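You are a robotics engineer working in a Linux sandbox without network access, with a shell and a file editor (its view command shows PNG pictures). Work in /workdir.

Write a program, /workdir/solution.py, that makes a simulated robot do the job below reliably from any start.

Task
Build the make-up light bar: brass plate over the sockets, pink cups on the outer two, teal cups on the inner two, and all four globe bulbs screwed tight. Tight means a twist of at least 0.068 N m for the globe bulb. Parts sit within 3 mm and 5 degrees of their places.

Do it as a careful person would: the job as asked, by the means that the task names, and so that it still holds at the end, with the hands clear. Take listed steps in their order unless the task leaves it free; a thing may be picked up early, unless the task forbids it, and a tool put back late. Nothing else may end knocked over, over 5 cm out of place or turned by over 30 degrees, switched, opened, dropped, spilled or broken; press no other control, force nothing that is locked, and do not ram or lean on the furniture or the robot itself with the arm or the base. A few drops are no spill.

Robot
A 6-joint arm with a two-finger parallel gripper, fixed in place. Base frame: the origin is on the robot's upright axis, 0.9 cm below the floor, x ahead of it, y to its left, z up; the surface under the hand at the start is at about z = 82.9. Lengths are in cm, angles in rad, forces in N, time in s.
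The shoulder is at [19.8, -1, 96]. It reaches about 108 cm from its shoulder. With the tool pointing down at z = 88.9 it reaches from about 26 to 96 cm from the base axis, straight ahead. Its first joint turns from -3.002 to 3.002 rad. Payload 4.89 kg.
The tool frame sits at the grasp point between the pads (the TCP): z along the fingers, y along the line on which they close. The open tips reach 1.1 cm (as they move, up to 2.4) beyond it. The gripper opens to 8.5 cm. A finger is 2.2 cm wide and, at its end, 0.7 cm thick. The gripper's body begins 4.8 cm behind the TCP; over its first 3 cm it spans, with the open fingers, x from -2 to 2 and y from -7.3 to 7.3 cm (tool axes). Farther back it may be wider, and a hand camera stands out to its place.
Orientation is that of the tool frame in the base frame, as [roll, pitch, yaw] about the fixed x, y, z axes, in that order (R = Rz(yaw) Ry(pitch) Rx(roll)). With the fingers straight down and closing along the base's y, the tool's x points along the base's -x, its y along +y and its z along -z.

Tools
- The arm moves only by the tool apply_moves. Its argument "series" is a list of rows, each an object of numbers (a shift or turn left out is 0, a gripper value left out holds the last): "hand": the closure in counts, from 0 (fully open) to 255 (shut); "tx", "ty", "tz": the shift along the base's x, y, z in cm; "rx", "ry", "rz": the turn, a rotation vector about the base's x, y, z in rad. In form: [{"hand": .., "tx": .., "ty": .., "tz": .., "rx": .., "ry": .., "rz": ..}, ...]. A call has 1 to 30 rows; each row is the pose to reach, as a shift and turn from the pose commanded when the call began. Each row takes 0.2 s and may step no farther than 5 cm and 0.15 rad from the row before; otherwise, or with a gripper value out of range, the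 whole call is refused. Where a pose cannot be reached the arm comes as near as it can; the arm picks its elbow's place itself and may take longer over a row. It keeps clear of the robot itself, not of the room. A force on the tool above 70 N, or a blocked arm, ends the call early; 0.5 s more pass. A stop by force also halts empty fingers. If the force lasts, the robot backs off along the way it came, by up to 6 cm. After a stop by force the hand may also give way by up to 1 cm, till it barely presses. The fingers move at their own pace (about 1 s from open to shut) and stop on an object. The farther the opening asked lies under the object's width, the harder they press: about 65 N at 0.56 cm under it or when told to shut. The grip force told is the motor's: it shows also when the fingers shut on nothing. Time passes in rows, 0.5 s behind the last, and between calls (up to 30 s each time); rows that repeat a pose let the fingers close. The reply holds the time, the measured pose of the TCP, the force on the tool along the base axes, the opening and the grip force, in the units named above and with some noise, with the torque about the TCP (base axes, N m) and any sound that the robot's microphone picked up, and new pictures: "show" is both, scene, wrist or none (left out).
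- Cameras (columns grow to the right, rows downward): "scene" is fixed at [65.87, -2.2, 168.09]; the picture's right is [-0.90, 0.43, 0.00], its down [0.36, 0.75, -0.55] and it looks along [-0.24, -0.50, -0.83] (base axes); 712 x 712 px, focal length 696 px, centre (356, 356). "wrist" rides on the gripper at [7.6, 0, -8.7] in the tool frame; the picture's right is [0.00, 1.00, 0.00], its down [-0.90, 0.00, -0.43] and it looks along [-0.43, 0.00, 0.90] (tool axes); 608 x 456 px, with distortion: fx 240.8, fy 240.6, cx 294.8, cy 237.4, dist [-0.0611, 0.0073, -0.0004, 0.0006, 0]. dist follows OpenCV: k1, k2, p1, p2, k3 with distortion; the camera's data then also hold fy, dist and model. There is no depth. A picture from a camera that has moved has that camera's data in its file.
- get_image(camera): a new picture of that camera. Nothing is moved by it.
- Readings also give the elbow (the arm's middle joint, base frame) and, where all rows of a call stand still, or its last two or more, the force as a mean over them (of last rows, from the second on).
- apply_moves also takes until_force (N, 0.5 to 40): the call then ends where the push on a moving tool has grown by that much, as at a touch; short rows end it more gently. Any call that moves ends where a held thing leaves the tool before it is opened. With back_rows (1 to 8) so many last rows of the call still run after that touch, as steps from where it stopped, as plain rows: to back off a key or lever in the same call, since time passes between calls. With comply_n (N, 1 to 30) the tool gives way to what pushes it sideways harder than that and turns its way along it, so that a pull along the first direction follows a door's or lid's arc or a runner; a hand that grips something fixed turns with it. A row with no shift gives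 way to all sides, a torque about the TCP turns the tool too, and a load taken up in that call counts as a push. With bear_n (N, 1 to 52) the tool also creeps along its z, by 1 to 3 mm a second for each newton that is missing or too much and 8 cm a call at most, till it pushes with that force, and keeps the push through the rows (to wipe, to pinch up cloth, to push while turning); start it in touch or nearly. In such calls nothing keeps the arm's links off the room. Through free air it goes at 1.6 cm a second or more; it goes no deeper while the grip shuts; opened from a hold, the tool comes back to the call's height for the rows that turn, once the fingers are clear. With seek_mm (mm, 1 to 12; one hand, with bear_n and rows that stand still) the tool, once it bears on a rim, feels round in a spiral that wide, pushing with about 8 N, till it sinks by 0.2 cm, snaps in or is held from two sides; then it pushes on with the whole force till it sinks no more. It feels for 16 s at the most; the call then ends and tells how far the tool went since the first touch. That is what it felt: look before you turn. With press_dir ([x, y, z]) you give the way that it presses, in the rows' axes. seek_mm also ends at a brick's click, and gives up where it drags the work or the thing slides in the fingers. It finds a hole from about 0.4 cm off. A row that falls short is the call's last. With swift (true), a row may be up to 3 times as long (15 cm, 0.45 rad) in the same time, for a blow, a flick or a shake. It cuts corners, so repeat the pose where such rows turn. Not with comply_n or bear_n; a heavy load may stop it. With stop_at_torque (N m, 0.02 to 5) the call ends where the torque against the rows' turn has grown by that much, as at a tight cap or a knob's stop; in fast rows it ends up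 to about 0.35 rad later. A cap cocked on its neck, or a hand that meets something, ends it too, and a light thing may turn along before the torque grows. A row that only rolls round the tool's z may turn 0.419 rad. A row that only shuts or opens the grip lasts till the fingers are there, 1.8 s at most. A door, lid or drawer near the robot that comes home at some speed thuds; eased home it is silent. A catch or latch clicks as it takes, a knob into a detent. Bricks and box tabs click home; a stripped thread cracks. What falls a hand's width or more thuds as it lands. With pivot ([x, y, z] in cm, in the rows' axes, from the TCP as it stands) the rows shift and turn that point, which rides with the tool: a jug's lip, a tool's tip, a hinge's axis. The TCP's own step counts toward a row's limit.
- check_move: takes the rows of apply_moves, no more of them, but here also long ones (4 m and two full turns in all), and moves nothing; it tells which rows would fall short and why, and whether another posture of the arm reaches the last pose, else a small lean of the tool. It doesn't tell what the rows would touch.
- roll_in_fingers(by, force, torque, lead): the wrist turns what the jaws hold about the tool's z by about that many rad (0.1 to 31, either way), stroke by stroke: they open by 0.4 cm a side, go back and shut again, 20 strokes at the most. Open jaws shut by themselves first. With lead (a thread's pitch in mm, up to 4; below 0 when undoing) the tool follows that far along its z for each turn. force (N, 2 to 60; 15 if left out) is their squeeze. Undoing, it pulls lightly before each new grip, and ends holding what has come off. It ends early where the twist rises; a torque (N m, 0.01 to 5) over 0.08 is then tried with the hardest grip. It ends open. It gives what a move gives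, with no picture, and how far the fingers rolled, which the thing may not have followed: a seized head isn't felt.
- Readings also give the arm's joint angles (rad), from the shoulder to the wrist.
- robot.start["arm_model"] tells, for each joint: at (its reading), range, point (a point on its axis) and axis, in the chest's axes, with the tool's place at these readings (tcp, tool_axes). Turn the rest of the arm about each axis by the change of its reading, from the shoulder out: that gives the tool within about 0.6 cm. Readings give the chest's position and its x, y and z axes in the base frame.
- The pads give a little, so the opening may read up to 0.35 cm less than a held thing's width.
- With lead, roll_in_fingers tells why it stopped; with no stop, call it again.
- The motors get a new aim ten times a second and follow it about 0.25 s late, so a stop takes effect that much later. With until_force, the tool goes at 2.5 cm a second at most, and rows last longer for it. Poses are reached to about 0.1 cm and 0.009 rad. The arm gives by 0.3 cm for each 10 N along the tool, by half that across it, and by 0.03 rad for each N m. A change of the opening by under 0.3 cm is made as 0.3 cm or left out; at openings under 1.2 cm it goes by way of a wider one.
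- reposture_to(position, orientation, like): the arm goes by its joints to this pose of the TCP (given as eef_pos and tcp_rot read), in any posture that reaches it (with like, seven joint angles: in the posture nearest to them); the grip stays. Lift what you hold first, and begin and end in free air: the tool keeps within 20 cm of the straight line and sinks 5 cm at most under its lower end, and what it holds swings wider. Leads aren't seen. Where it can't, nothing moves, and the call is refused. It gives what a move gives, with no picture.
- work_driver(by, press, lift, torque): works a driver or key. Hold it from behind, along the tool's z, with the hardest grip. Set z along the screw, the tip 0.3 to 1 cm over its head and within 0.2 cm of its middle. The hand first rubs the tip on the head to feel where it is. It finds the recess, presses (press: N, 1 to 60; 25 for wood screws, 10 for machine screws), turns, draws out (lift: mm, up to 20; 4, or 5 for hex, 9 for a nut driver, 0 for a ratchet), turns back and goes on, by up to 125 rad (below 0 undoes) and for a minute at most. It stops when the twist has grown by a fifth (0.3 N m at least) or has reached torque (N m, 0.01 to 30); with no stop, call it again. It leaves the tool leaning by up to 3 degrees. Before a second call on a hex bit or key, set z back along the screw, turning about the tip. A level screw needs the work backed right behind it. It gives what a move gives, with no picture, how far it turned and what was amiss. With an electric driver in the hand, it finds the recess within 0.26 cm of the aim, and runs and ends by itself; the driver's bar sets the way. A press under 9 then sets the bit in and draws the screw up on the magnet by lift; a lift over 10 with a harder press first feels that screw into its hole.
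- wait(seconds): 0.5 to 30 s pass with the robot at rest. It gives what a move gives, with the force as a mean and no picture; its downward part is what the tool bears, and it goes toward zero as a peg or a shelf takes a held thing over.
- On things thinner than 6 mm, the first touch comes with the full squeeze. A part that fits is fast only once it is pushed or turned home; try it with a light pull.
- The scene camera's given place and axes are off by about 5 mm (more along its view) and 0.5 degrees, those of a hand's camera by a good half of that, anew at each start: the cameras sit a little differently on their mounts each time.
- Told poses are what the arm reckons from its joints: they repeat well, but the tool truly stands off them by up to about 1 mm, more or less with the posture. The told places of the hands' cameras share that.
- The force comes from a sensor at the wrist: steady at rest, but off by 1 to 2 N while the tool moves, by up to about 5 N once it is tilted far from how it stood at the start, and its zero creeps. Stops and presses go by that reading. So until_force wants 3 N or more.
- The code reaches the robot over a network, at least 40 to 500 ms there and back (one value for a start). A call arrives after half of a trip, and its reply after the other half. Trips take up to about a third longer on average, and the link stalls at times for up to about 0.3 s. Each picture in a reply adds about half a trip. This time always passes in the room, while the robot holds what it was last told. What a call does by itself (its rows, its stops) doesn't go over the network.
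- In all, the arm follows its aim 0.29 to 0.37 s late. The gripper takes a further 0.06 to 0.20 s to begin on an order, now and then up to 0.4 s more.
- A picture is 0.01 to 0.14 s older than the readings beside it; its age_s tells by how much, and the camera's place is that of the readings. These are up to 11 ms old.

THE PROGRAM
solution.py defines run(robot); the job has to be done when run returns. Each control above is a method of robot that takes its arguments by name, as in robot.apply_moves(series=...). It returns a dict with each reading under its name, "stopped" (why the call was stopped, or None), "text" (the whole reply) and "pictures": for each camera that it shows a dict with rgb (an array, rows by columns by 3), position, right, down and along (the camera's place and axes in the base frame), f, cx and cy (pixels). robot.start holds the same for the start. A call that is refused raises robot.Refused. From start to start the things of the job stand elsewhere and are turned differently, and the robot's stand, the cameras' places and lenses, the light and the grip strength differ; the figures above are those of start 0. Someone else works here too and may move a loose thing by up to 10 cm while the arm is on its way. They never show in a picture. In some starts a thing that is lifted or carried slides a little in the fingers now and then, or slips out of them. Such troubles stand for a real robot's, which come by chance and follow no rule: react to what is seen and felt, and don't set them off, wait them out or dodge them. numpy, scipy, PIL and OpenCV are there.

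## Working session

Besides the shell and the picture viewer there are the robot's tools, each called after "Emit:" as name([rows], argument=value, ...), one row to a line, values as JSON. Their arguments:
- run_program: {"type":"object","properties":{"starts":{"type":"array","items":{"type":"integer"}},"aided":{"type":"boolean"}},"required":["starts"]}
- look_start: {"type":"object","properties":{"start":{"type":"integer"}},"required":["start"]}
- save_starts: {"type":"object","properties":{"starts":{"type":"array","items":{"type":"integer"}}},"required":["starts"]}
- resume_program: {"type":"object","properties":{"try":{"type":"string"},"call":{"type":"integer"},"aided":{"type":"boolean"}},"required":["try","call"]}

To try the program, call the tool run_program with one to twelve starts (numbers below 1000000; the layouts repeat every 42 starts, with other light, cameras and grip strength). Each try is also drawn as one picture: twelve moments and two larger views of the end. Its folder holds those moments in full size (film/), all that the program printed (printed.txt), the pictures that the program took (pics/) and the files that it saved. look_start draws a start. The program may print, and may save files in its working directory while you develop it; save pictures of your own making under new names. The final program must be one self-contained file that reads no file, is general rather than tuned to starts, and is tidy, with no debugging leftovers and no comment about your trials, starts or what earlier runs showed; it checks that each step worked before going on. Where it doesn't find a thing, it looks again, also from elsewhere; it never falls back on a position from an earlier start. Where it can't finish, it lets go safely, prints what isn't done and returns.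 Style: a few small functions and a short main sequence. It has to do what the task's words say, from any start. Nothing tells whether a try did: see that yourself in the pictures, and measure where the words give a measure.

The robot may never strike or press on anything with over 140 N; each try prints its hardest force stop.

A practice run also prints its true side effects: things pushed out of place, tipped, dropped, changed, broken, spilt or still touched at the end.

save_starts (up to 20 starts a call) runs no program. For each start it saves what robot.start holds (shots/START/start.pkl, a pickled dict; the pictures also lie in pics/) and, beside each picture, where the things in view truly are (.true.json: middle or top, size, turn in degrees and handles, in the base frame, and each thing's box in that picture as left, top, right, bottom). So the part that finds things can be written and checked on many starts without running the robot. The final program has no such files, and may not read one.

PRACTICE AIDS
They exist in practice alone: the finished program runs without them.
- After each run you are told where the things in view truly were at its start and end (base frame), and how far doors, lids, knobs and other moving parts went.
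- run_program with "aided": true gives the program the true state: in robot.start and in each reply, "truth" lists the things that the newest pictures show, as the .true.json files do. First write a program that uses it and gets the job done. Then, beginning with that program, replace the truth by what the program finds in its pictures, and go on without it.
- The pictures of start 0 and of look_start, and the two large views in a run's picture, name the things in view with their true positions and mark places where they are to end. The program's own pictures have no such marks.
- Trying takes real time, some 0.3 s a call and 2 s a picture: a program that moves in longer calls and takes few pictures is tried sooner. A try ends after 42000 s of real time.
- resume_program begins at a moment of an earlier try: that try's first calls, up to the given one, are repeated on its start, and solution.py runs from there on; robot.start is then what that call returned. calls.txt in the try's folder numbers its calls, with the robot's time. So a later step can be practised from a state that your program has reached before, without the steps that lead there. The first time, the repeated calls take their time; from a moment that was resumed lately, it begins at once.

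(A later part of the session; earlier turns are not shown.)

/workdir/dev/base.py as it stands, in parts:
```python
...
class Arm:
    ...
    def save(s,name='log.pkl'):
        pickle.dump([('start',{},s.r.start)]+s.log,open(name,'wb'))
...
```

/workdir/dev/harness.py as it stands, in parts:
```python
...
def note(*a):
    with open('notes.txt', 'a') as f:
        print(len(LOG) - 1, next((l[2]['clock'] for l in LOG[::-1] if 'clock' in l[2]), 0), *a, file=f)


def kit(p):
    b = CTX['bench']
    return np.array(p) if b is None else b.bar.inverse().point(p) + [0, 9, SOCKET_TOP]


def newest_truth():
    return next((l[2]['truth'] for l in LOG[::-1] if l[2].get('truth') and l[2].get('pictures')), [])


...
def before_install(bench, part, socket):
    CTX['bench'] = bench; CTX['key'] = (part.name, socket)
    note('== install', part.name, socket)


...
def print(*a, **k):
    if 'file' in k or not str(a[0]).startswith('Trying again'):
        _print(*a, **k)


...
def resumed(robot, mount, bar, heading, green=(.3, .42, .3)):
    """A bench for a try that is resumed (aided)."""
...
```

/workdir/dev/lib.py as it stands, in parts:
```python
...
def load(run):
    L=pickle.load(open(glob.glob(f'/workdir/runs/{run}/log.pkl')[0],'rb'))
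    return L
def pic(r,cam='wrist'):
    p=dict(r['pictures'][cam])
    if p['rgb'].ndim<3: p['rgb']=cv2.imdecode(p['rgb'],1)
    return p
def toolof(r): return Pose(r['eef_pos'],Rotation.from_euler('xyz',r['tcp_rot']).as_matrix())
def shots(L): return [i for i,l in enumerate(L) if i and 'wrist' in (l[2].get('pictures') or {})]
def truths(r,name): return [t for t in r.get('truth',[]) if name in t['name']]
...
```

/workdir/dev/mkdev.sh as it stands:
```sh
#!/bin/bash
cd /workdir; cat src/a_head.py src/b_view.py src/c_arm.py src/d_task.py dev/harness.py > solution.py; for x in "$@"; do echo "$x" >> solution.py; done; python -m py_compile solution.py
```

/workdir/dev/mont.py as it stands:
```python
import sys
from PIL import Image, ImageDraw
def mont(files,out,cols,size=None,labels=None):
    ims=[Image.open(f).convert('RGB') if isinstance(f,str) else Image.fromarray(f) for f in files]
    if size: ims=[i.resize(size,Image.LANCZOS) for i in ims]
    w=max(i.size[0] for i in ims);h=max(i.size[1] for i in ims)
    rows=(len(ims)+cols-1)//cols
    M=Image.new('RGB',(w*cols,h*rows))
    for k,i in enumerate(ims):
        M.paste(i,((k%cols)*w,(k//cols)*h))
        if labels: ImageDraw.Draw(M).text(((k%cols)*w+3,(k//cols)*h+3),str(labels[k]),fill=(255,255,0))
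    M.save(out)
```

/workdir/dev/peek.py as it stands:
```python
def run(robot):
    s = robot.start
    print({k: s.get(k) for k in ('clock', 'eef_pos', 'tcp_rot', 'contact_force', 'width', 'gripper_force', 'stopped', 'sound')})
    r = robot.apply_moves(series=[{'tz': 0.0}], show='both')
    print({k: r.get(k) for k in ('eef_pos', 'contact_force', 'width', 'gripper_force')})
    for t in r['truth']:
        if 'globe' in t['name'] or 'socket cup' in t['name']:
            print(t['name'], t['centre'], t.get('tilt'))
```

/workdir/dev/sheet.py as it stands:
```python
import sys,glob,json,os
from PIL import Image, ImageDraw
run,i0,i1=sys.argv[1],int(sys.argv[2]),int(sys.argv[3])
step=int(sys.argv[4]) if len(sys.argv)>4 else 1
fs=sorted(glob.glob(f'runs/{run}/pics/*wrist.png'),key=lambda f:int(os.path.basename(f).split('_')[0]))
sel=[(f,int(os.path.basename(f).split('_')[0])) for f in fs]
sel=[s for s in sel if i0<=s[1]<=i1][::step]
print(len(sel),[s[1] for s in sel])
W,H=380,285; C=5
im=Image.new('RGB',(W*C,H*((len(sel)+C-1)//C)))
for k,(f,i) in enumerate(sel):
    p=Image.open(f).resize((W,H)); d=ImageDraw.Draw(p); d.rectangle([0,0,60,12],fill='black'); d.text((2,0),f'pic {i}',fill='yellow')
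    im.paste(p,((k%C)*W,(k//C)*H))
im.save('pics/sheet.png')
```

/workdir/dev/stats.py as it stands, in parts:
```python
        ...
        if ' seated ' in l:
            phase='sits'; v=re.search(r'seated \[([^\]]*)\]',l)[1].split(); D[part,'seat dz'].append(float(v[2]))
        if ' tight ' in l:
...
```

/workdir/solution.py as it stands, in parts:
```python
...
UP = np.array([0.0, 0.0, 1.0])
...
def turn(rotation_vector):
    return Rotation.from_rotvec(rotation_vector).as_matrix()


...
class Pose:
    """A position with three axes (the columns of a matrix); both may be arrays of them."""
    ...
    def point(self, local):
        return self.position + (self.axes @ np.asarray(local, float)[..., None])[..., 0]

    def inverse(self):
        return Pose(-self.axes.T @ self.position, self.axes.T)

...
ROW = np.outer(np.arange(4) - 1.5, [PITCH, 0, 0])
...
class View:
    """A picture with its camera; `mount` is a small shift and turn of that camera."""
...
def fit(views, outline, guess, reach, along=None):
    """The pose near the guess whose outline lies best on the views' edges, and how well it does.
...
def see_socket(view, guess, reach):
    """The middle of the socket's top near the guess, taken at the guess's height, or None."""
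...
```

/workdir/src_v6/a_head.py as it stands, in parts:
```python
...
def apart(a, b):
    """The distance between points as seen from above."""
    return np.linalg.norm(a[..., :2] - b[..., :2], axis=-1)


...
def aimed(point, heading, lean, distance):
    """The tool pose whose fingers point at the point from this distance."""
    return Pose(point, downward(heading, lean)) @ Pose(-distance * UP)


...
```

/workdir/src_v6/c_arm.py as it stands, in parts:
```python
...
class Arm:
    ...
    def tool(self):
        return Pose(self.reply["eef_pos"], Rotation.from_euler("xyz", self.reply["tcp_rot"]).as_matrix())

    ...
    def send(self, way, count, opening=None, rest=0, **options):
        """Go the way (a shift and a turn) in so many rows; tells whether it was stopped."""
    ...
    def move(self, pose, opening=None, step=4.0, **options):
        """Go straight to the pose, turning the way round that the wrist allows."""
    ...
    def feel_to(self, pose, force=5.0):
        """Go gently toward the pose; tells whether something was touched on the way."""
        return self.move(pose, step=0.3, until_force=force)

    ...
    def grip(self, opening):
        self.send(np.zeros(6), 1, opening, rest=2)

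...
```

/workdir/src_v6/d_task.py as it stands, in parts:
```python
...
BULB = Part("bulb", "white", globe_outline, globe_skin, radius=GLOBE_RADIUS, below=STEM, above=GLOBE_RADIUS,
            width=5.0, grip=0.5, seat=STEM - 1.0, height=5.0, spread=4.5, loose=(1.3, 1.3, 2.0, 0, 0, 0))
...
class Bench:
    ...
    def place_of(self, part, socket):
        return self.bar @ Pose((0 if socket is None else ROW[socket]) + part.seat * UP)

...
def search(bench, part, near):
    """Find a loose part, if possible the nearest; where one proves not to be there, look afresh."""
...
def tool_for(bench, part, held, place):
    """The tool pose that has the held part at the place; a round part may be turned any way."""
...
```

Emit:
resume_program(try="052_start1036", call=319, aided=true)

```text
start 1036: the program ran to its end; ended at 710 s after 64 calls; force stops 0; side effects: bar bulb1 is still touched; picture: runs/060_start1036/film.png
truly, at the start (base frame, cm): brass cover plate middle [51.6, -37.1, 83.0], turned -134.0 degrees; fluted socket cup middle [65.8, -3.0, 83.0], turned -125.0 degrees; fluted socket cup middle [72.0, -11.0, 83.2], turned -134.0 degrees; fluted socket cup middle [81.5, -20.1, 83.2], turned -134.0 degrees; fluted socket cup middle [76.7, -15.5, 83.2], turned -134.0 degrees; globe bulb middle [64.6, -36.8, 86.6], turned -134.0 degrees; globe bulb middle [59.0, -42.6, 86.6], turned -134.0 degrees; globe bulb middle [53.5, -48.4, 86.6], turned -134.0 degrees; globe bulb middle [48.0, -54.2, 86.6], turned -134.0 degrees; curling wand switch middle [30.3, -58.0, 85.5], turned to -0.0 degrees (shut 0.0, open 50.0); curling wand middle [23.7, -65.5, 82.9], turned -134.0 degrees; lavender oil bottle pump middle [25.7, -79.2, 96.7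], slid to -0.0 (shut 0.0, open 1.4); rose face cloth middle [-0.4, -61.6, 81.3], its own corners [[-1.8, -79.0, 81.3], [16.5, -63.6, 81.3], [1.1, -45.0, 81.3], [-17.2, -60.5, 81.3]], 100% lying open; lavender oil bottle middle [26.1, -79.6, 87.7], turned -134.0 degrees; rechargeable cell middle [37.8, -65.3, 81.9], turned -114.0 degrees; diffuser button middle [31.7, -82.9, 83.1], slid to -0.0 (shut 0.0, open 0.3)
truly, at the end (base frame, cm): brass cover plate middle [45.0, -30.9, 84.0], turned -134.0 degrees; fluted socket cup middle [36.1, -40.0, 85.7], turned -128.0 degrees; fluted socket cup middle [42.0, -33.9, 85.7], turned -157.0 degrees; fluted socket cup middle [47.9, -27.8, 85.7], turned -156.0 degrees; fluted socket cup middle [53.8, -21.7, 85.7], turned -149.0 degrees; globe bulb middle [64.6, -36.8, 86.6], turned -134.0 degrees; globe bulb middle [48.5, -28.3, 93.8], turned -127.0 degrees; globe bulb middle [42.1, -33.9, 89.0], turned -118.0 degrees; globe bulb middle [36.2, -40.1, 89.0], turned -118.0 degrees; light bar base middle [45.0, -30.8, 84.5], turned -134.0 degrees; light bar work board middle [58.2, -30.1, 82.7], turned -134.0 degrees; wax heat dial middle [77.2, -30.9, 85.0], turned to 0.0 degrees (shut 0.0, open 140.0); nail lamp button middle [67.4, -58.2, 91.9], slid to -0.0 (shut 0.0, open 0.3); nail lamp middle [69.7, -52.8, 86.3], turned -134.0 degrees; curling wand switch middle [30.3, -58.0, 85.5], turned to -0.0 degrees (shut 0.0, open 50.0); wide middle drawer middle [56.2, -3.2, 70.7], slid to 0.0 (shut 0.0, open 24.0)
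truly, parts that move: curling wand switch turns from 0 (shut) to 50 (open) degrees: -0 at the start, -0 to -0 on the way, -0 at the end; lavender oil bottle pump slides from 0 (shut) to 14 (open) mm: -0 at the start, -0 to -0 on the way, -0 at the end; diffuser button slides from 0 (shut) to 3 (open) mm: -0 at the start, -0 to -0 on the way, -0 at the end; wax heat dial turns from 0 (shut) to 140 (open) degrees: 0 at the start, 0 to 0 on the way, 0 at the end; nail lamp button slides from 0 (shut) to 3 (open) mm: -0 at the start, -0 to -0 on the way, -0 at the end; wide middle drawer slides from 0 (shut) to 240 (open) mm: 0 at the start, 0 to 0 on the way, 0 at the end; roller drawer slides from 0 (shut) to 240 (open) mm: 0 at the start, 0 to 0 on the way, 0 at the end
```

```bash
cd /workdir && cp final_candidate_3.py solution.py; cat runs/060_start1036/notes.txt | cut -c1-190
```

```text
1 607.8 first tool [ 4.25  1.24 11.69] bulb [4.28 1.05 9.75] 0 in tool [0.3  0.05 1.93] 4.97 13.5 [1.9, -0.8, -0.1]
3 610.2 aside tool [ 4.25  1.24 11.69] bulb [4.28 1.05 9.75] 0 in tool [0.3  0.05 1.93] 4.97 13.1 [1.7, -0.7, -0.2]
4 610.2   in_hand q 1.08 [-0.09 -0.06  0.06] tilt 0.0 err (array([ 0.03, -0.12, -0.04]), 0)
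5 610.2   with_stem q 0.62 [ 4.22  0.95 11.16] tilt 1.6 err (array([-0.  , -0.1 , -0.04]), 0)
7 613.8 above (0, 0) tool [ 4.22  9.2  11.23] bulb [4.27 9.1  9.35] 0 in tool [0.38 0.07 1.84] 4.97 13.2 [1.5, -0.8, -0.3]
8 616.4    stopped True over home 0.06 [2.8, -1.9, 0.7]
9 617.7 down tool [4.22 9.13 9.42] bulb [4.27 8.96 7.55] 0 in tool [0.31 0.06 1.85] 4.97 13.5 [4.6, -1.3, 0.6]
12 622.2 aside tool [ 4.18  1.21 11.67] bulb [4.24 1.04 9.75] 1 in tool [0.33 0.07 1.9 ] 4.97 12.6 [1.3, -0.8, 0.0]
13 622.2   in_hand q 1.08 [-0.13 -0.03  0.07] tilt 0.3 err (array([ 0.09, -0.16, -0.06]), 1)
14 622.2   with_stem q 0.60 [ 4.18  0.87 11.14] tilt 0.1 err (array([ 0.09, -0.17, -0.06]), 1)
16 625.9 above (0, 0.45) tool [ 4.16  9.65 11.29] bulb [4.17 9.51 9.35] 1 in tool [0.36 0.01 1.91] 4.97 13.3 [1.8, -0.9, -0.2]
17 628.3    stopped True over home 0.27 [3.9, -3.2, 0.6]
18 629.6 down tool [4.21 9.55 9.65] bulb [4.23 9.3  7.75] 6 in tool [0.25 0.03 1.9 ] 4.97 13.3 [3.9, -3.3, 0.7]
21 634.1 aside tool [ 4.23  1.22 11.68] bulb [4.28 1.3  9.85] 6 in tool [0.55 0.05 1.75] 4.97 12.7 [1.2, -0.6, 0.1]
22 634.1   in_hand q 1.15 [ 0.33 -0.05 -0.2 ] tilt 0.4 err (array([-0.1 ,  0.02,  0.  ]), 6)
23 634.1   with_stem q 0.53 [ 4.22  1.39 11.3 ] tilt 5.4 err (array([-0.01, -0.08,  0.01]), 6)
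23 634.1   SLID [ 0.33 -0.05 -0.2 ] [ 0.   -0.09  0.  ]
25 637.5 above (0.45, 0) tool [ 4.72  8.81 11.1 ] bulb [4.74 9.58 9.55] 1 in tool [1.02 0.02 1.4 ] 4.97 12.6 [1.3, -0.5, -0.2]
26 639.5    stopped True over home 0.87 [1.1, -0.8, 0.9]
27 640.9 down tool [ 4.71  8.76 10.1 ] bulb [4.81 9.51 8.55] 1 in tool [1.  0.1 1.4] 4.97 12.3 [1.2, -0.6, 0.8]
30 645.4 aside tool [ 4.26  0.85 11.53] bulb [4.36 1.6  9.95] 1 in tool [1.   0.1  1.43] 4.97 12.5 [0.8, 0.0, -0.1]
31 645.4   in_hand q 1.25 [ 0.48 -0.01 -0.3 ] tilt 0.5 err (array([-0.06, -0.09, -0.01]), 1)
32 645.4   SLID [ 0.48 -0.01 -0.3 ] [ 0.  0. -0.]
34 648.8 above (0, -0.45) tool [ 4.27  7.86 10.88] bulb [4.32 8.63 9.35] 1 in tool [1.01 0.05 1.38] 4.97 12.4 [1.3, -0.5, -0.3]
35 651.1    stopped True over home 0.25 [1.1, 0.1, 0.9]
36 652.5 down tool [4.26 7.89 9.27] bulb [4.32 8.77 7.65] 5 in tool [1.13 0.05 1.46] 4.97 12.1 [-1.0, 2.6, 1.7]
39 656.8 aside tool [ 4.28  0.27 11.32] bulb [4.3  1.13 9.75] 4 in tool [1.11 0.01 1.4 ] 4.97 12.3 [0.9, -0.4, -0.3]
40 656.8   in_hand q 1.24 [-0.03  0.02  0.08] tilt 0.5 err (array([ 0.12, -0.12, -0.1 ]), 4)
41 656.8   with_stem q 0.56 [ 4.28  0.96 11.1 ] tilt 4.4 err (array([ 0.04, -0.05, -0.1 ]), 4)
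41 656.8   SLID [-0.03  0.02  0.08] [ 0.    0.08 -0.  ]
43 660.4 above (0, 0.65) tool [ 4.25  8.99 11.  ] bulb [4.29 9.79 9.35] 1 in tool [1.17 0.04 1.41] 4.97 12.4 [1.5, -0.8, -0.2]
44 662.2    stopped True over home 1.04 [1.5, -0.7, 0.5]
45 663.5 down tool [ 4.25  8.97 10.2 ] bulb [4.29 9.79 8.55] 0 in tool [1.2  0.04 1.4 ] 4.97 12.6 [1.4, -0.7, -0.1]
48 668.0 aside tool [ 4.25  0.34 11.44] bulb [4.32 1.09 9.75] 0 in tool [1.13 0.07 1.46] 4.97 12.4 [1.4, -0.5, -0.3]
49 668.0   in_hand q 1.23 [ 0.06 -0.02 -0.04] tilt 0.3 err (array([-0.06, -0.07, -0.  ]), 0)
50 668.0   with_stem q 0.57 [ 4.22  1.08 11.2 ] tilt 0.7 err (array([-0.04, -0.08, -0.  ]), 0)
52 671.7 above (0.65, 0) tool [ 4.88  8.31 11.05] bulb [4.86 9.09 9.35] 0 in tool [ 1.16 -0.03  1.46] 4.97 12.4 [1.7, -1.0, -0.4]
53 673.5    stopped True over home 1.02 [1.4, -0.7, 0.5]
54 674.9 down tool [ 4.88  8.29 10.17] bulb [4.86 9.09 8.55] 0 in tool [ 1.17 -0.03  1.38] 4.97 12.7 [1.5, -0.9, 0.4]
57 679.4 aside tool [ 4.21  0.31 11.48] bulb [4.26 1.04 9.85] 0 in tool [1.1  0.05 1.41] 4.97 12.7 [1.7, -0.6, -0.1]
58 679.4   in_hand q 1.24 [ 0.08 -0.01 -0.08] tilt 0.2 err (array([-0.08, -0.01, -0.04]), 0)
59 679.4   with_stem q 0.58 [ 4.2   1.09 11.26] tilt 0.8 err (array([-0.06, -0.02, -0.04]), 0)
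61 682.8 above (0, -0.65) tool [ 4.26  7.67 11.05] bulb [4.35 8.43 9.45] 0 in tool [1.12 0.09 1.37] 4.97 12.5 [1.8, -0.9, -0.1]
62 684.6    stopped True over home 1.04 [1.4, -0.6, 0.6]
63 686.0 down tool [ 4.26  7.63 10.19] bulb [4.35 8.43 8.55] 0 in tool [1.18 0.09 1.4 ] 4.97 12.8 [1.5, -0.5, 0.1]
66 690.3 aside tool [ 4.25  0.35 11.4 ] bulb [4.26 1.15 9.75] 0 in tool [1.18 0.01 1.41] 4.97 12.2 [1.3, -0.5, -0.2]
67 690.3   in_hand q 1.23 [ 0.09 -0.02 -0.07] tilt 0.2 err (array([-0.  , -0.04, -0.03]), 0)
68 690.3   with_stem q 0.59 [ 4.23  1.13 11.17] tilt 0.5 err (array([ 0.01, -0.04, -0.03]), 0)
70 693.9 above (0, 0.9) tool [ 4.21  9.27 10.99] bulb [ 4.24 10.    9.35] 0 in tool [1.11 0.03 1.42] 4.97 12.7 [1.9, -0.6, -0.3]
71 695.8    stopped True over home 1.02 [1.3, -0.9, 0.6]
72 697.1 down tool [ 4.21  9.21 10.17] bulb [ 4.24 10.    8.55] 0 in tool [1.16 0.03 1.38] 4.97 12.3 [1.3, -1.2, -0.1]
75 701.6 aside tool [ 4.17  0.35 11.47] bulb [4.2  1.09 9.85] 0 in tool [1.11 0.02 1.39] 4.97 12.9 [1.5, -0.3, -0.7]
76 701.6   in_hand q 1.24 [ 0.07 -0.01 -0.08] tilt 0.3 err (array([-0.03, -0.01, -0.05]), 0)
77 701.6   with_stem q 0.58 [ 4.16  1.1  11.25] tilt 0.5 err (array([-0.02, -0.02, -0.05]), 0)
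79 705.1 above (0, -0.9) tool [ 4.26  7.44 11.03] bulb [4.27 8.23 9.35] 0 in tool [1.17 0.   1.44] 4.97 12.6 [1.9, -0.8, 0.0]
80 707.0    stopped True over home 1.03 [1.5, -0.1, 0.4]
81 708.3 down tool [ 4.26  7.42 10.18] bulb [4.27 8.23 8.55] 0 in tool [1.18 0.01 1.39] 4.97 12.3 [1.5, -0.3, 0.2]
```

```bash
cd /workdir && cp dev/peek.py solution.py; ls -l --time-style=full-iso runs/05[3-9]_start1036/film.png runs/060*/film.png | awk '{print $7,$9}'; cat runs/059_start1036/pics/*wrist.json | grep -o '"position": *\[[^]]*\]' ; ls runs/059_start1036/pics; tail -3 runs/058_start1036/calls.txt
```

```text
00:00:00.000000000 runs/053_start1036/film.png
00:00:00.000000000 runs/054_start1036/film.png
00:00:00.000000000 runs/055_start1036/film.png
00:00:00.000000000 runs/056_start1036/film.png
00:00:00.000000000 runs/057_start1036/film.png
00:00:00.000000000 runs/058_start1036/film.png
00:00:00.000000000 runs/059_start1036/film.png
00:00:00.000000000 runs/060_start1036/film.png
"position": [46.68, -26.52, 100.36]
"position": [46.68, -26.52, 100.36]
364_wrist.json
364_wrist.png
365_scene.json
365_scene.png
365_wrist.json
365_wrist.png
326 617.2 s check_move
327 619.0 s apply_moves
328 620.0 s apply_moves
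```

Emit:
resume_program(try="052_start1036", call=364, aided=true)

```text
start 1036: the program ran to its end; ended at 686 s after 1 calls; force stops 0; side effects: bar bulb0 is still touched; picture: runs/061_start1036/film.png
truly, at the start (base frame, cm): brass cover plate middle [51.6, -37.1, 83.0], turned -134.0 degrees; fluted socket cup middle [65.8, -3.0, 83.0], turned -125.0 degrees; fluted socket cup middle [72.0, -11.0, 83.2], turned -134.0 degrees; fluted socket cup middle [81.5, -20.1, 83.2], turned -134.0 degrees; fluted socket cup middle [76.7, -15.5, 83.2], turned -134.0 degrees; globe bulb middle [64.6, -36.8, 86.6], turned -134.0 degrees; globe bulb middle [59.0, -42.6, 86.6], turned -134.0 degrees; globe bulb middle [53.5, -48.4, 86.6], turned -134.0 degrees; globe bulb middle [48.0, -54.2, 86.6], turned -134.0 degrees; curling wand switch middle [30.3, -58.0, 85.5], turned to -0.0 degrees (shut 0.0, open 50.0); curling wand middle [23.7, -65.5, 82.9], turned -134.0 degrees; lavender oil bottle pump middle [25.7, -79.2, 96.7], slid to -0.0 (shut 0.0, open 1.4); rose face cloth middle [-0.4, -61.6, 81.3], its own corners [[-1.8, -79.0, 81.3], [16.5, -63.6, 81.3], [1.1, -45.0, 81.3], [-17.2, -60.5, 81.3]], 100% lying open; lavender oil bottle middle [26.1, -79.6, 87.7], turned -134.0 degrees; rechargeable cell middle [37.8, -65.3, 81.9], turned -114.0 degrees; diffuser button middle [31.7, -82.9, 83.1], slid to -0.0 (shut 0.0, open 0.3)
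truly, at the end (base frame, cm): brass cover plate middle [44.2, -30.2, 84.9], turned -134.0 degrees; fluted socket cup middle [34.8, -38.7, 86.4], turned -130.0 degrees; fluted socket cup middle [40.6, -32.6, 86.4], turned -155.0 degrees; fluted socket cup middle [46.5, -26.5, 86.4], turned -153.0 degrees; fluted socket cup middle [52.4, -20.3, 86.4], turned -147.0 degrees; globe bulb middle [47.9, -27.8, 91.0], turned -138.0 degrees; globe bulb middle [45.0, -25.0, 89.9], turned -129.0 degrees; globe bulb middle [39.4, -31.4, 89.3], turned -120.0 degrees; globe bulb middle [33.6, -37.6, 89.3], turned -120.0 degrees; light bar base middle [44.1, -30.0, 85.5], turned -134.0 degrees; light bar work board middle [58.2, -30.1, 82.7], turned -134.0 degrees; wax heat dial middle [77.2, -30.9, 85.0], turned to 0.0 degrees (shut 0.0, open 140.0); wide middle drawer middle [56.2, -3.2, 70.7], slid to 0.0 (shut 0.0, open 24.0); curling wand switch middle [30.3, -58.0, 85.5], turned to -0.0 degrees (shut 0.0, open 50.0); nail lamp button middle [67.4, -58.2, 91.9], slid to -0.0 (shut 0.0, open 0.3); nail lamp middle [69.7, -52.8, 86.3], turned -134.0 degrees
truly, parts that move: curling wand switch turns from 0 (shut) to 50 (open) degrees: -0 at the start, -0 to -0 on the way, -0 at the end; lavender oil bottle pump slides from 0 (shut) to 14 (open) mm: -0 at the start, -0 to -0 on the way, -0 at the end; diffuser button slides from 0 (shut) to 3 (open) mm: -0 at the start, -0 to -0 on the way, -0 at the end; wax heat dial turns from 0 (shut) to 140 (open) degrees: 0 at the start, 0 to 0 on the way, 0 at the end; nail lamp button slides from 0 (shut) to 3 (open) mm: -0 at the start, -0 to -0 on the way, -0 at the end; wide middle drawer slides from 0 (shut) to 240 (open) mm: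 0 at the start, 0 to 0 on the way, 0 at the end
{'clock': 684.9, 'eef_pos': [47.8, -27.77, 92.91], 'tcp_rot': [-3.138, 0.258, 2.377], 'contact_force': [2.2, -1.3, 0.6], 'width': 4.97, 'gripper_force': 13.2, 'stopped': "stopped in row 4: the force on the tool changed by as much as was asked; the commanded pose now lies on the row's line, as far along as the tool got", 'sound': None}
{'eef_pos': [47.8, -27.77, 92.91], 'contact_force': [2.2, -1.4, 0.4], 'width': 4.97, 'gripper_force': 13.6}
fluted socket cup [34.8, -38.7, 86.4] 32
fluted socket cup [40.6, -32.6, 86.4] 32
fluted socket cup [46.5, -26.5, 86.4] 32
fluted socket cup [52.4, -20.3, 86.4] 32
globe bulb [47.9, -27.8, 91.0] 0
globe bulb [45.0, -25.0, 89.9] 32
globe bulb [39.4, -31.4, 89.3] 32
globe bulb [33.6, -37.6, 89.3] 32
```

```bash
cd /workdir && cp final_candidate_3.py solution.py; python - <<'E'
from PIL import Image
fs=['runs/052_start1036/pics/289_wrist.png','runs/052_start1036/pics/363_wrist.png','runs/059_start1036/pics/364_wrist.png','runs/052_start1036/pics/408_wrist.png']
im=Image.new('RGB',(4*450,1050))
for k,f in enumerate(fs): im.paste(Image.open(f).crop((220,10,370,360)).resize((450,1050),Image.BICUBIC),(k*450,0))
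im.save('pics/sheet.png')
E
cd dev; python - <<'E'
from lib import *
import json
from PIL import Image
def P(f):
    p=json.load(open(f+'.json')); p['rgb']=np.array(Image.open(f+'.png').convert('RGB')); p['position']=np.array(p['position']); return p
m=np.array([0.077, 0.087, -0.03, 0.005, -0.003, 0.004])
bar=Pose([45.0,-30.89,86.72],turn(np.radians(46.2)*UP))
for f,k in (('052_start1036/pics/289',1),('052_start1036/pics/363',2),('059_start1036/pics/364',2),('052_start1036/pics/408',2)):
    v=View(P('../runs/'+f+'_wrist'),m)
    top=see_socket(v,bar.point(ROW[k]),1.0)
    g=Pose(bar.point(ROW[k]+[0,-8,6.7]),bar.axes)
    pose,q=fit([v],globe_outline,g,(.3,1,1,0,0,0))
    s,qs=fit([v],stem_outline,pose,(0,0,0,.4,.4,0))
    print(f,bar.inverse().point(top)-ROW[k],'globe',g.inverse().point(pose.position),q,'tip',g.inverse().point(s.point([0,0,-5.4])),qs)
E
```

```text
052_start1036/pics/289 [-0.014  0.052  0.   ] globe [-0.029 -0.021  0.065] 1.0305148 tip [-0.044 -0.011 -5.335] 0.6495301
052_start1036/pics/363 [0.001 0.059 0.   ] globe [-0.003 -0.07   0.01 ] 1.0794688 tip [-0.043  0.075 -5.388] 0.6137832
059_start1036/pics/364 [-0.032  0.069  0.   ] globe [-0.036 -0.058 -0.008] 1.0786614 tip [-0.077  0.09  -5.406] 0.6105331
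052_start1036/pics/408 [-0.096  0.077  0.   ] globe [0.04  0.47  0.174] 1.1428757 tip [ 0.032  0.27  -5.222] 0.5917928
```

View /workdir/pics/sheet.png

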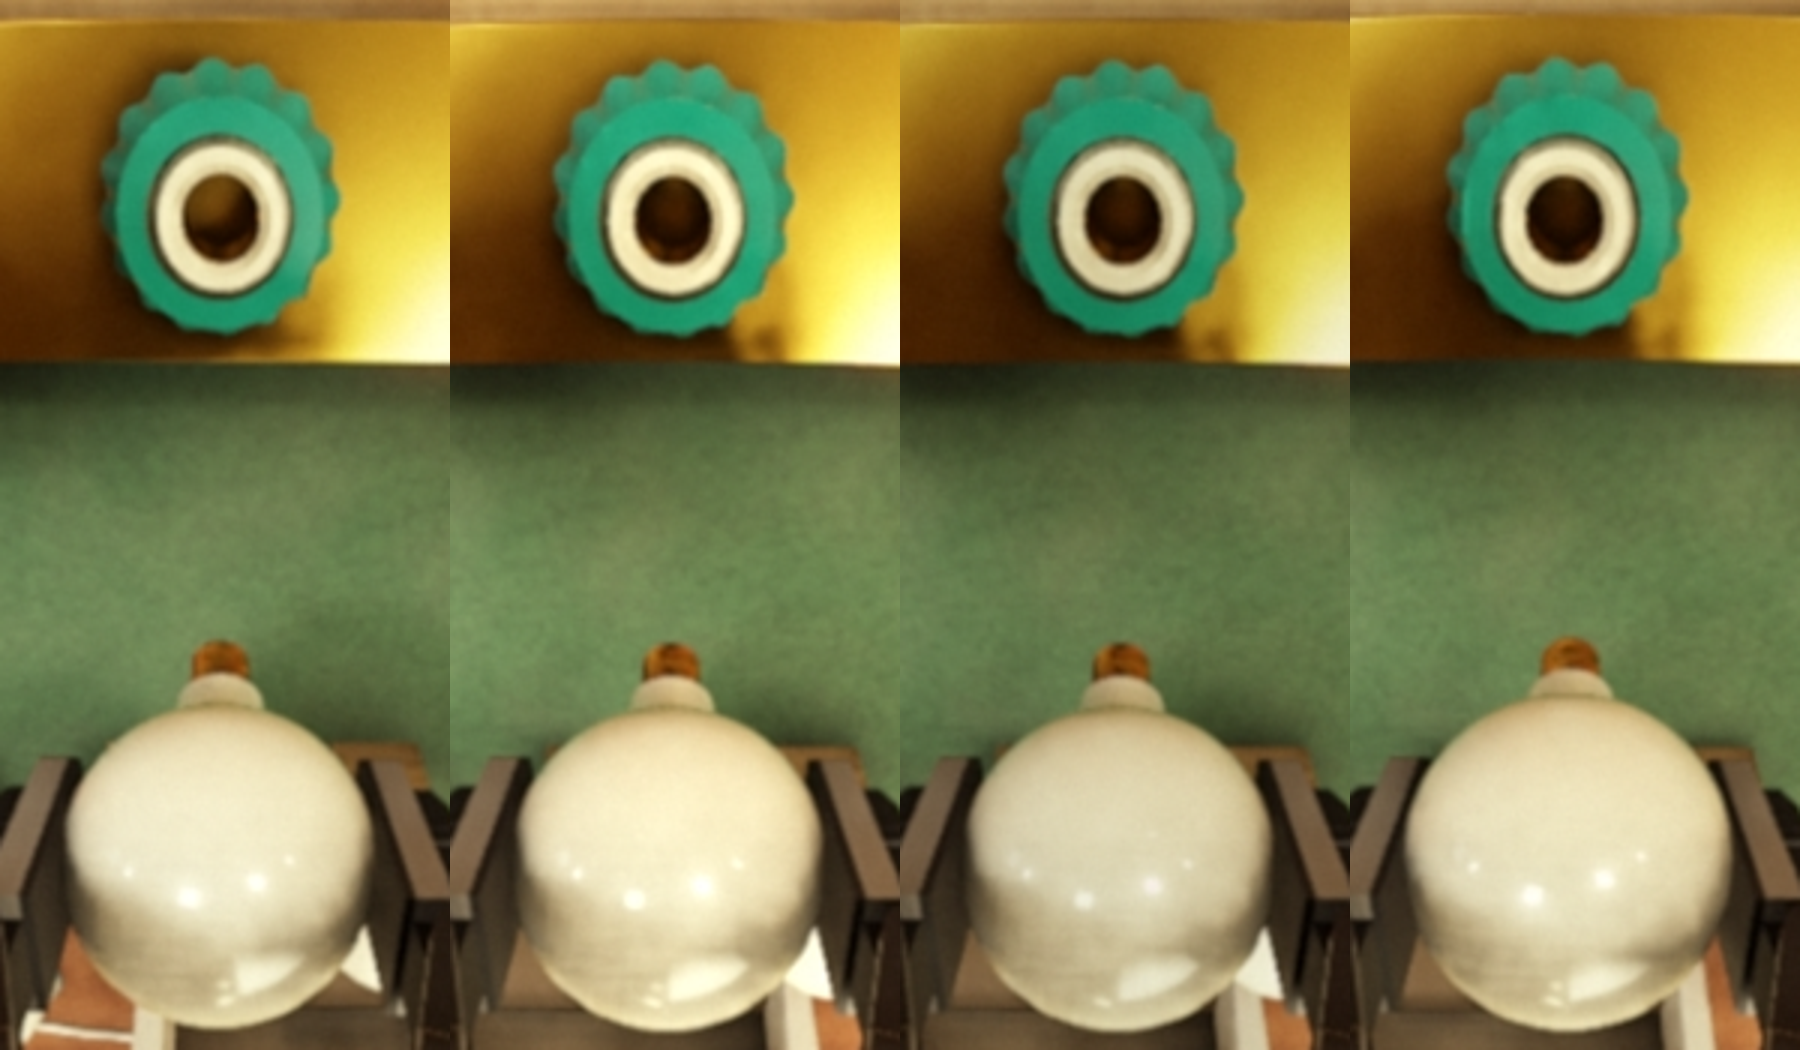

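```bash
cd /workdir && cat > dev/e_miss2.py <<'E'
@experiment
def run(robot):
    b = resumed(robot, [0.077, 0.087, -0.03, 0.005, -0.003, 0.004], [44.96, -30.85, 86.72], -133.8); arm = b.arm
    def state(tag):
        arm.send(np.zeros(6), 1, rest=2, show='both')
        t = min((t for t in newest_truth() if 'globe' in t['name']), key=lambda t: np.linalg.norm(np.array(t['centre']) - arm.tool.position))
        note(tag, 'tool', kit(arm.tool.position), 'bulb', kit(t['centre']), t['tilt'], 'in tool', arm.tool.inverse().point(t['centre']), arm.reply['width'], arm.reply['gripper_force'], arm.reply['contact_force'])
        return t
    for off in ((0, .3), (0, .38), (.38, 0), (0, -.38), (0, .45), (0, -.45), (.45, 0), (0, .52), (0, -.52)):
        t = state('first')
        held = arm.tool.inverse() @ Pose(np.array(t['centre']) + 1.45 * UP)
        home = tool_for(b, BULB, held, b.place_of(BULB, 2) @ Pose([*off, 0]))
        arm.move(home + 1.9 * UP, step=2)
        state(f'above {off}')
        s = arm.feel_to(home + -0.5 * UP)
        note('   stopped', s, 'over home %.2f' % (arm.tool.position[2] - home.position[2]), arm.reply['contact_force'])
        state('down')
        if arm.tool.position[2] - home.position[2] < .5:
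            arm.grip(6.4)
            t = state('open')
            arm.move(arm.aim @ Pose(-4 * UP), step=2, until_force=20)
            t = state('back')
            if t['tilt'] > 15 or apart(np.array(t['centre']), home.position) > 2:
                return
            arm.feel_to(aimed(np.array(t['centre']) + 1.45 * UP, b.across, .25, .5))
            arm.grip(4.6)
        arm.move(arm.aim + 2.3 * UP, step=.7)
E
bash dev/mkdev.sh "$(cat dev/e_miss2.py)"
```

```text
(no output)
```

Emit:
resume_program(try="052_start1036", call=319, aided=true)

```text
start 1036: the program ran to its end; ended at 765 s after 90 calls; force stops 0; side effects: bar bulb1 is still touched; picture: runs/062_start1036/film.png
truly, at the start (base frame, cm): brass cover plate middle [51.6, -37.1, 83.0], turned -134.0 degrees; fluted socket cup middle [65.8, -3.0, 83.0], turned -125.0 degrees; fluted socket cup middle [72.0, -11.0, 83.2], turned -134.0 degrees; fluted socket cup middle [81.5, -20.1, 83.2], turned -134.0 degrees; fluted socket cup middle [76.7, -15.5, 83.2], turned -134.0 degrees; globe bulb middle [64.6, -36.8, 86.6], turned -134.0 degrees; globe bulb middle [59.0, -42.6, 86.6], turned -134.0 degrees; globe bulb middle [53.5, -48.4, 86.6], turned -134.0 degrees; globe bulb middle [48.0, -54.2, 86.6], turned -134.0 degrees; curling wand switch middle [30.3, -58.0, 85.5], turned to -0.0 degrees (shut 0.0, open 50.0); curling wand middle [23.7, -65.5, 82.9], turned -134.0 degrees; lavender oil bottle pump middle [25.7, -79.2, 96.7], slid to -0.0 (shut 0.0, open 1.4); rose face cloth middle [-0.4, -61.6, 81.3], its own corners [[-1.8, -79.0, 81.3], [16.5, -63.6, 81.3], [1.1, -45.0, 81.3], [-17.2, -60.5, 81.3]], 100% lying open; lavender oil bottle middle [26.1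, -79.6, 87.7], turned -134.0 degrees; rechargeable cell middle [37.8, -65.3, 81.9], turned -114.0 degrees; diffuser button middle [31.7, -82.9, 83.1], slid to -0.0 (shut 0.0, open 0.3)
truly, at the end (base frame, cm): brass cover plate middle [45.2, -30.8, 84.0], turned -134.0 degrees; fluted socket cup middle [36.3, -39.9, 85.7], turned -127.0 degrees; fluted socket cup middle [42.2, -33.8, 85.7], turned -157.0 degrees; fluted socket cup middle [48.1, -27.7, 85.7], turned -157.0 degrees; fluted socket cup middle [54.0, -21.5, 85.7], turned -149.0 degrees; globe bulb middle [64.6, -36.8, 86.6], turned -134.0 degrees; globe bulb middle [48.0, -27.8, 92.0], turned -120.0 degrees; globe bulb middle [42.1, -33.9, 89.0], turned -118.0 degrees; globe bulb middle [36.3, -40.0, 89.0], turned -118.0 degrees; light bar base middle [45.1, -30.8, 84.5], turned -134.0 degrees; light bar work board middle [58.3, -30.1, 82.7], turned -134.0 degrees; wax heat dial middle [77.2, -30.9, 85.0], turned to 0.0 degrees (shut 0.0, open 140.0); wide middle drawer middle [56.2, -3.2, 70.7], slid to 0.0 (shut 0.0, open 24.0); nail lamp button middle [67.4, -58.2, 91.9], slid to -0.0 (shut 0.0, open 0.3); nail lamp middle [69.7, -52.8, 86.3], turned -134.0 degrees; wax warmer middle [83.5, -36.9, 84.8], turned -134.0 degrees
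truly, parts that move: curling wand switch turns from 0 (shut) to 50 (open) degrees: -0 at the start, -0 to -0 on the way, -0 at the end; lavender oil bottle pump slides from 0 (shut) to 14 (open) mm: -0 at the start, -0 to -0 on the way, -0 at the end; diffuser button slides from 0 (shut) to 3 (open) mm: -0 at the start, -0 to -0 on the way, -0 at the end; wax heat dial turns from 0 (shut) to 140 (open) degrees: 0 at the start, 0 to 0 on the way, 0 at the end; nail lamp button slides from 0 (shut) to 3 (open) mm: -0 at the start, -0 to -0 on the way, -0 at the end; wide middle drawer slides from 0 (shut) to 240 (open) mm: 0 at the start, 0 to 0 on the way, 0 at the end; roller drawer slides from 0 (shut) to 240 (open) mm: 0 at the start, 0 to 0 on the way, 0 at the end
```

```bash
cd /workdir && cp final_candidate_3.py solution.py; cat runs/062_start1036/notes.txt | cut -c1-190
```

```text
1 607.8 first tool [ 4.25  1.19 11.69] bulb [4.28 1.   9.75] 0 in tool [0.3  0.05 1.93] 4.97 13.5 [1.7, -0.7, -0.3]
3 611.1 above (0, 0.3) tool [ 4.24  9.52 11.22] bulb [4.25 9.41 9.35] 0 in tool [0.37 0.02 1.84] 4.97 13.3 [1.5, -0.7, -0.3]
4 613.6    stopped True over home 0.28 [2.1, -0.9, 1.1]
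5 614.9 down tool [4.21 9.42 9.64] bulb [4.24 9.13 7.75] 5 in tool [0.2  0.05 1.9 ] 4.97 13.6 [1.7, -0.7, 0.6]
7 618.2 open tool [4.22 9.48 9.65] bulb [4.24 8.99 7.55] 0 in tool [0.06 0.04 2.16] 6.43 0.1 [1.5, -0.8, 0.2]
9 622.0 back tool [ 4.28 10.54 13.53] bulb [4.24 8.99 7.55] 0 in tool [0.04 0.01 6.18] 6.43 0.1 [1.7, -0.9, -0.1]
13 630.5 first tool [ 4.25  9.13 11.76] bulb [4.31 9.06 9.75] 0 in tool [0.42 0.05 1.97] 4.97 13.4 [1.6, -0.5, -0.5]
15 633.0 above (0, 0.38) tool [ 4.16  9.47 11.32] bulb [4.17 9.34 9.25] 0 in tool [0.38 0.   2.04] 4.97 12.8 [1.9, -0.9, 0.1]
16 635.5    stopped True over home 0.30 [2.3, -1.2, 0.9]
17 636.8 down tool [4.22 9.4  9.74] bulb [4.24 9.13 7.65] 5 in tool [0.27 0.01 2.09] 4.97 13.0 [3.8, -2.8, 0.5]
19 640.1 open tool [4.15 9.5  9.77] bulb [4.24 8.99 7.55] 0 in tool [0.05 0.06 2.28] 6.43 0.1 [1.6, -0.4, 0.3]
21 643.9 back tool [ 4.2  10.45 13.6 ] bulb [4.24 8.99 7.55] 0 in tool [ 0.08 -0.05  6.22] 6.43 0.1 [1.7, -0.6, 0.3]
25 652.5 first tool [ 4.25  9.11 11.79] bulb [4.31 8.92 9.75] 0 in tool [0.33 0.04 2.02] 4.97 13.2 [1.5, -0.5, -0.3]
27 654.9 above (0.38, 0) tool [ 4.55  9.24 11.35] bulb [4.59 9.05 9.35] 1 in tool [0.34 0.01 1.98] 4.97 13.3 [1.6, -0.8, -0.2]
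28 657.2    stopped True over home 0.38 [-0.4, -2.0, -1.0]
29 658.5 down tool [ 4.47  9.22 10.06] bulb [4.52 8.98 8.05] 1 in tool [0.28 0.03 2.  ] 4.97 13.1 [0.2, -2.2, 0.9]
31 661.6 first tool [ 4.58  9.25 12.35] bulb [ 4.59  9.05 10.35] 1 in tool [ 0.32 -0.01  1.98] 4.97 13.3 [1.6, -0.7, -0.6]
33 664.1 above (0, -0.38) tool [ 4.27  8.84 11.52] bulb [4.3  8.63 9.55] 1 in tool [0.31 0.01 1.96] 4.97 13.3 [1.7, -0.4, 0.0]
34 666.7    stopped True over home 0.28 [1.5, -0.8, 0.8]
35 668.1 down tool [4.26 8.9  9.71] bulb [4.3  8.78 7.65] 4 in tool [0.41 0.02 2.02] 4.97 13.1 [1.5, 1.9, 0.6]
37 671.3 open tool [4.26 8.9  9.71] bulb [4.38 8.99 7.55] 0 in tool [0.64 0.09 2.07] 6.43 0.1 [1.4, -0.8, 0.3]
39 675.2 back tool [ 4.2   9.92 13.59] bulb [4.38 8.99 7.55] 0 in tool [0.63 0.09 6.08] 6.43 0.0 [1.8, -1.0, -0.2]
43 683.5 first tool [ 4.37  9.12 11.77] bulb [4.38 8.99 9.75] 1 in tool [ 0.37 -0.01  1.99] 4.97 13.2 [1.6, -0.7, -0.7]
45 685.9 above (0, 0.45) tool [ 4.29  9.63 11.33] bulb [4.32 9.48 9.35] 1 in tool [0.35 0.02 1.96] 4.97 13.2 [1.8, -0.7, 0.0]
46 688.4    stopped True over home 0.23 [5.2, -1.3, 1.2]
47 689.8 down tool [4.3  9.54 9.68] bulb [4.38 9.27 7.65] 2 in tool [0.25 0.06 2.03] 4.97 12.6 [5.0, -1.1, 1.1]
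49 693.0 open tool [4.24 9.6  9.68] bulb [4.38 8.99 7.55] 0 in tool [-0.07  0.11  2.22] 6.43 0.1 [1.8, -0.7, 0.2]
51 696.9 back tool [ 4.18 10.59 13.54] bulb [4.38 8.99 7.55] 0 in tool [-0.06  0.13  6.2 ] 6.43 0.0 [1.6, -0.8, -0.4]
55 705.4 first tool [ 4.36  9.14 11.76] bulb [4.38 8.99 9.75] 1 in tool [0.36 0.   1.98] 4.97 13.4 [1.5, -0.5, -0.6]
57 707.8 above (0, -0.45) tool [ 4.23  8.76 11.33] bulb [4.3  8.63 9.25] 1 in tool [0.39 0.05 2.05] 4.97 12.7 [1.4, -0.2, 0.0]
58 710.3    stopped True over home 0.31 [0.7, 0.7, 0.7]
59 711.6 down tool [4.25 8.76 9.75] bulb [4.3  8.78 7.65] 4 in tool [0.54 0.03 2.03] 4.97 13.4 [-0.5, 2.0, 0.9]
61 714.9 open tool [4.25 8.76 9.75] bulb [4.31 8.92 7.55] 0 in tool [0.7  0.03 2.09] 6.43 0.1 [1.9, -0.6, 0.0]
63 718.8 back tool [ 4.2   9.73 13.6 ] bulb [4.31 8.92 7.55] 0 in tool [0.74 0.01 6.06] 6.43 0.0 [1.9, -0.7, -0.3]
67 727.1 first tool [ 4.33  9.06 11.73] bulb [4.38 8.99 9.75] 0 in tool [0.42 0.04 1.94] 4.97 13.3 [1.6, -0.9, -0.2]
69 729.5 above (0.45, 0) tool [ 4.68  9.12 11.28] bulb [4.66 8.98 9.25] 0 in tool [ 0.38 -0.02  2.  ] 4.97 13.1 [1.8, -0.6, 0.0]
70 731.7    stopped True over home 0.72 [0.8, -2.1, 0.8]
71 733.1 down tool [ 4.6   9.1  10.17] bulb [4.66 8.98 8.15] 0 in tool [0.4  0.06 1.98] 4.97 13.3 [0.3, -2.7, 1.9]
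73 736.1 first tool [ 4.66  9.12 12.38] bulb [ 4.66  8.98 10.35] 0 in tool [ 0.38 -0.01  2.  ] 4.97 13.2 [1.9, -0.5, -0.6]
75 738.6 above (0, 0.52) tool [ 4.24  9.69 11.35] bulb [4.25 9.55 9.35] 0 in tool [0.37 0.   1.97] 4.97 13.4 [2.2, -0.8, 0.1]
76 740.5    stopped True over home 1.08 [2.1, -0.6, 0.6]
77 741.9 down tool [ 4.26  9.66 10.53] bulb [4.25 9.55 8.55] 0 in tool [ 0.4  -0.01  1.94] 4.97 12.6 [2.1, -0.5, 0.1]
79 744.9 first tool [ 4.26  9.66 12.85] bulb [ 4.25  9.55 10.85] 0 in tool [ 0.4  -0.01  1.96] 4.97 13.2 [1.9, -0.7, -0.5]
81 747.4 above (0, -0.52) tool [ 4.27  8.63 11.27] bulb [4.3  8.49 9.25] 0 in tool [0.37 0.02 1.99] 4.97 12.9 [2.1, -0.5, -0.3]
82 749.9    stopped True over home 0.28 [0.0, 1.7, 0.5]
83 751.2 down tool [4.26 8.67 9.72] bulb [4.37 8.7  7.65] 5 in tool [0.54 0.1  2.  ] 4.97 13.5 [-0.1, 2.0, 0.4]
85 754.5 open tool [4.23 8.54 9.73] bulb [4.31 8.92 7.55] 0 in tool [0.92 0.05 2.01] 6.43 0.1 [1.8, -0.9, -0.4]
87 758.3 back tool [ 4.29  9.61 13.56] bulb [4.31 8.92 7.55] 0 in tool [ 0.86 -0.05  5.99] 6.43 0.0 [2.1, -0.6, -0.2]
```

```bash
cd /workdir/dev && cat > t40.py <<'E'
from lib import *
import re
m=np.array([0.077, 0.087, -0.03, 0.005, -0.003, 0.004])
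errs=[]
for run in ('060_start1036','062_start1036'):
    L=load(run)
    for i in shots(L):
        r=L[i][2]
        if r['gripper_force']<5: continue
        tool=toolof(r); v=View(pic(r),m)
        t=min(truths(r,'globe'),key=lambda t:np.linalg.norm(t['centre']-tool.position))
        true=tool.inverse().point(np.array(t['centre'])+1.45*UP)
        out=[]
        for g in ([0,0,.5],[-.6,0,1.5]):
            pose,q=fit([v],globe_outline,tool@Pose(g),(1.5,.15,2.0,0,0,0),tool.axes)
            out+=[tool.inverse().point(pose.position)-true,q]
        errs.append(np.r_[out[0],out[1],out[2],out[3],t['tilt'],t['centre'][2]])
errs=np.array(errs); e=errs[errs[:,8]<2]
for name,s in (('down',e[:,9]<91),('up',e[:,9]>=91)):
    print(name,s.sum()); print(e[s].mean(0)); print(e[s].std(0)); print(e[s].min(0)); print(e[s].max(0))
# distribution of in-hand deltas per part
D={}
for f in sorted(glob.glob('../runs/0[2-5]*/notes.txt')):
    part=None
    for l in open(f):
        if '== install' in l: part=l.split('install')[1].split()[-2]
        if 'in_hand q' in l and part and 'array' in l:
            v=[np.array(x.replace(',',' ').split(),float) for x in re.findall(r'\[([^\]]*)\]',l)]
            D.setdefault(part,[]).append((float(l.split('q')[1].split()[0]),np.linalg.norm(v[0]),np.linalg.norm(v[1])))
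for k,d in D.items():
    d=np.array(d); print(k,len(d),'q',np.quantile(d[:,0],[0,.02,.1,.5]),'delta',np.quantile(d[:,1],[.5,.8,.9,.95]),'err',np.quantile(d[:,2],[.5,.9,.97,1]))
    print('   delta>.3:',d[d[:,1]>.3].round(2).tolist())
E
python t40.py
```

```text
down 10
[-0.042 -0.047  0.064  1.027 -0.042 -0.047  0.064  1.027  0.2   90.61 ]
[0.033 0.033 0.017 0.101 0.033 0.033 0.016 0.1   0.4   0.324]
[-0.101 -0.11   0.048  0.904 -0.098 -0.11   0.049  0.904  0.    89.8  ]
[ 0.007  0.002  0.112  1.194  0.009  0.001  0.109  1.194  1.    90.8  ]
up 35
[-0.047 -0.037  0.06   1.048 -0.047 -0.037  0.06   1.048  0.371 91.874]
[0.047 0.033 0.05  0.104 0.047 0.033 0.05  0.104 0.483 0.353]
[-0.157 -0.119 -0.012  0.922 -0.158 -0.119 -0.012  0.923  0.    91.5  ]
[ 0.057  0.033  0.284  1.249  0.055  0.033  0.284  1.249  1.    93.1  ]
plate 55 q [0.55 0.56 0.59 0.62] delta [0.068 0.103 0.127 0.146] err [0.107 0.169 0.201 0.221]
   delta>.3: [[0.66, 0.79, 0.08], [0.65, 0.6, 0.01]]
cup 215 q [0.74  0.793 0.96  1.07 ] delta [0.128 0.179 0.214 0.243] err [0.167 0.25  0.294 0.355]
   delta>.3: [[1.26, 0.41, 0.17], [0.98, 0.49, 0.21], [0.93, 0.39, 0.21], [0.89, 0.6, 0.25], [0.92, 0.31, 0.15], [0.91, 0.47, 0.19], [1.2, 0.49, 0.17], [0.99, 0.54, 0.12], [1.03, 0.31, 0.21]]
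bulb 186 q [0.61  0.764 0.86  1.04 ] delta [0.11  0.156 0.194 0.317] err [0.129 0.22  0.291 1.119]
   delta>.3: [[1.1, 0.47, 0.11], [0.61, 1.05, 1.12], [0.98, 0.42, 0.13], [1.15, 0.61, 0.03], [1.22, 0.67, 0.14], [1.08, 0.38, 0.05], [0.85, 0.32, 0.44], [1.24, 0.69, 0.12], [1.2, 0.68, 0.05], [1.11, 0.64, 0.1]]
```

```bash
cd /workdir && python dev/sheet.py 052_start1036 905 1000 2; grep -h "inspect q" runs/0[3-5]*/notes.txt -H | grep -v "tilt 0.0" | python -c "
import sys,re
for l in sys.stdin:
    m=re.search(r'q ([\d.]+) .*tilt ([\d.]+) err.*, (\d+)\)',l)
    if m and (int(m.group(3))>4 and int(m.group(3))<60): print(l.split('/')[1],l.split(':')[1].split()[0],m.groups())
" | head -60
```

```text
13 [907, 913, 918, 924, 930, 938, 944, 951, 956, 962, 968, 974, 986]
031_start33 270 ('1.23', '21.0', '21')
031_start33 307 ('0.93', '44.5', '45')
031_start34 80 ('1.39', '25.2', '25')
031_start36 318 ('1.23', '30.1', '29')
031_start37 82 ('1.46', '6.3', '6')
037_start204 115 ('1.18', '30.1', '29')
037_start75 116 ('1.17', '20.0', '21')
051_start1030 119 ('1.14', '13.6', '23')
053_start1036 81 ('1.12', '12.8', '31')
053_start1036 150 ('1.15', '25.2', '26')
```

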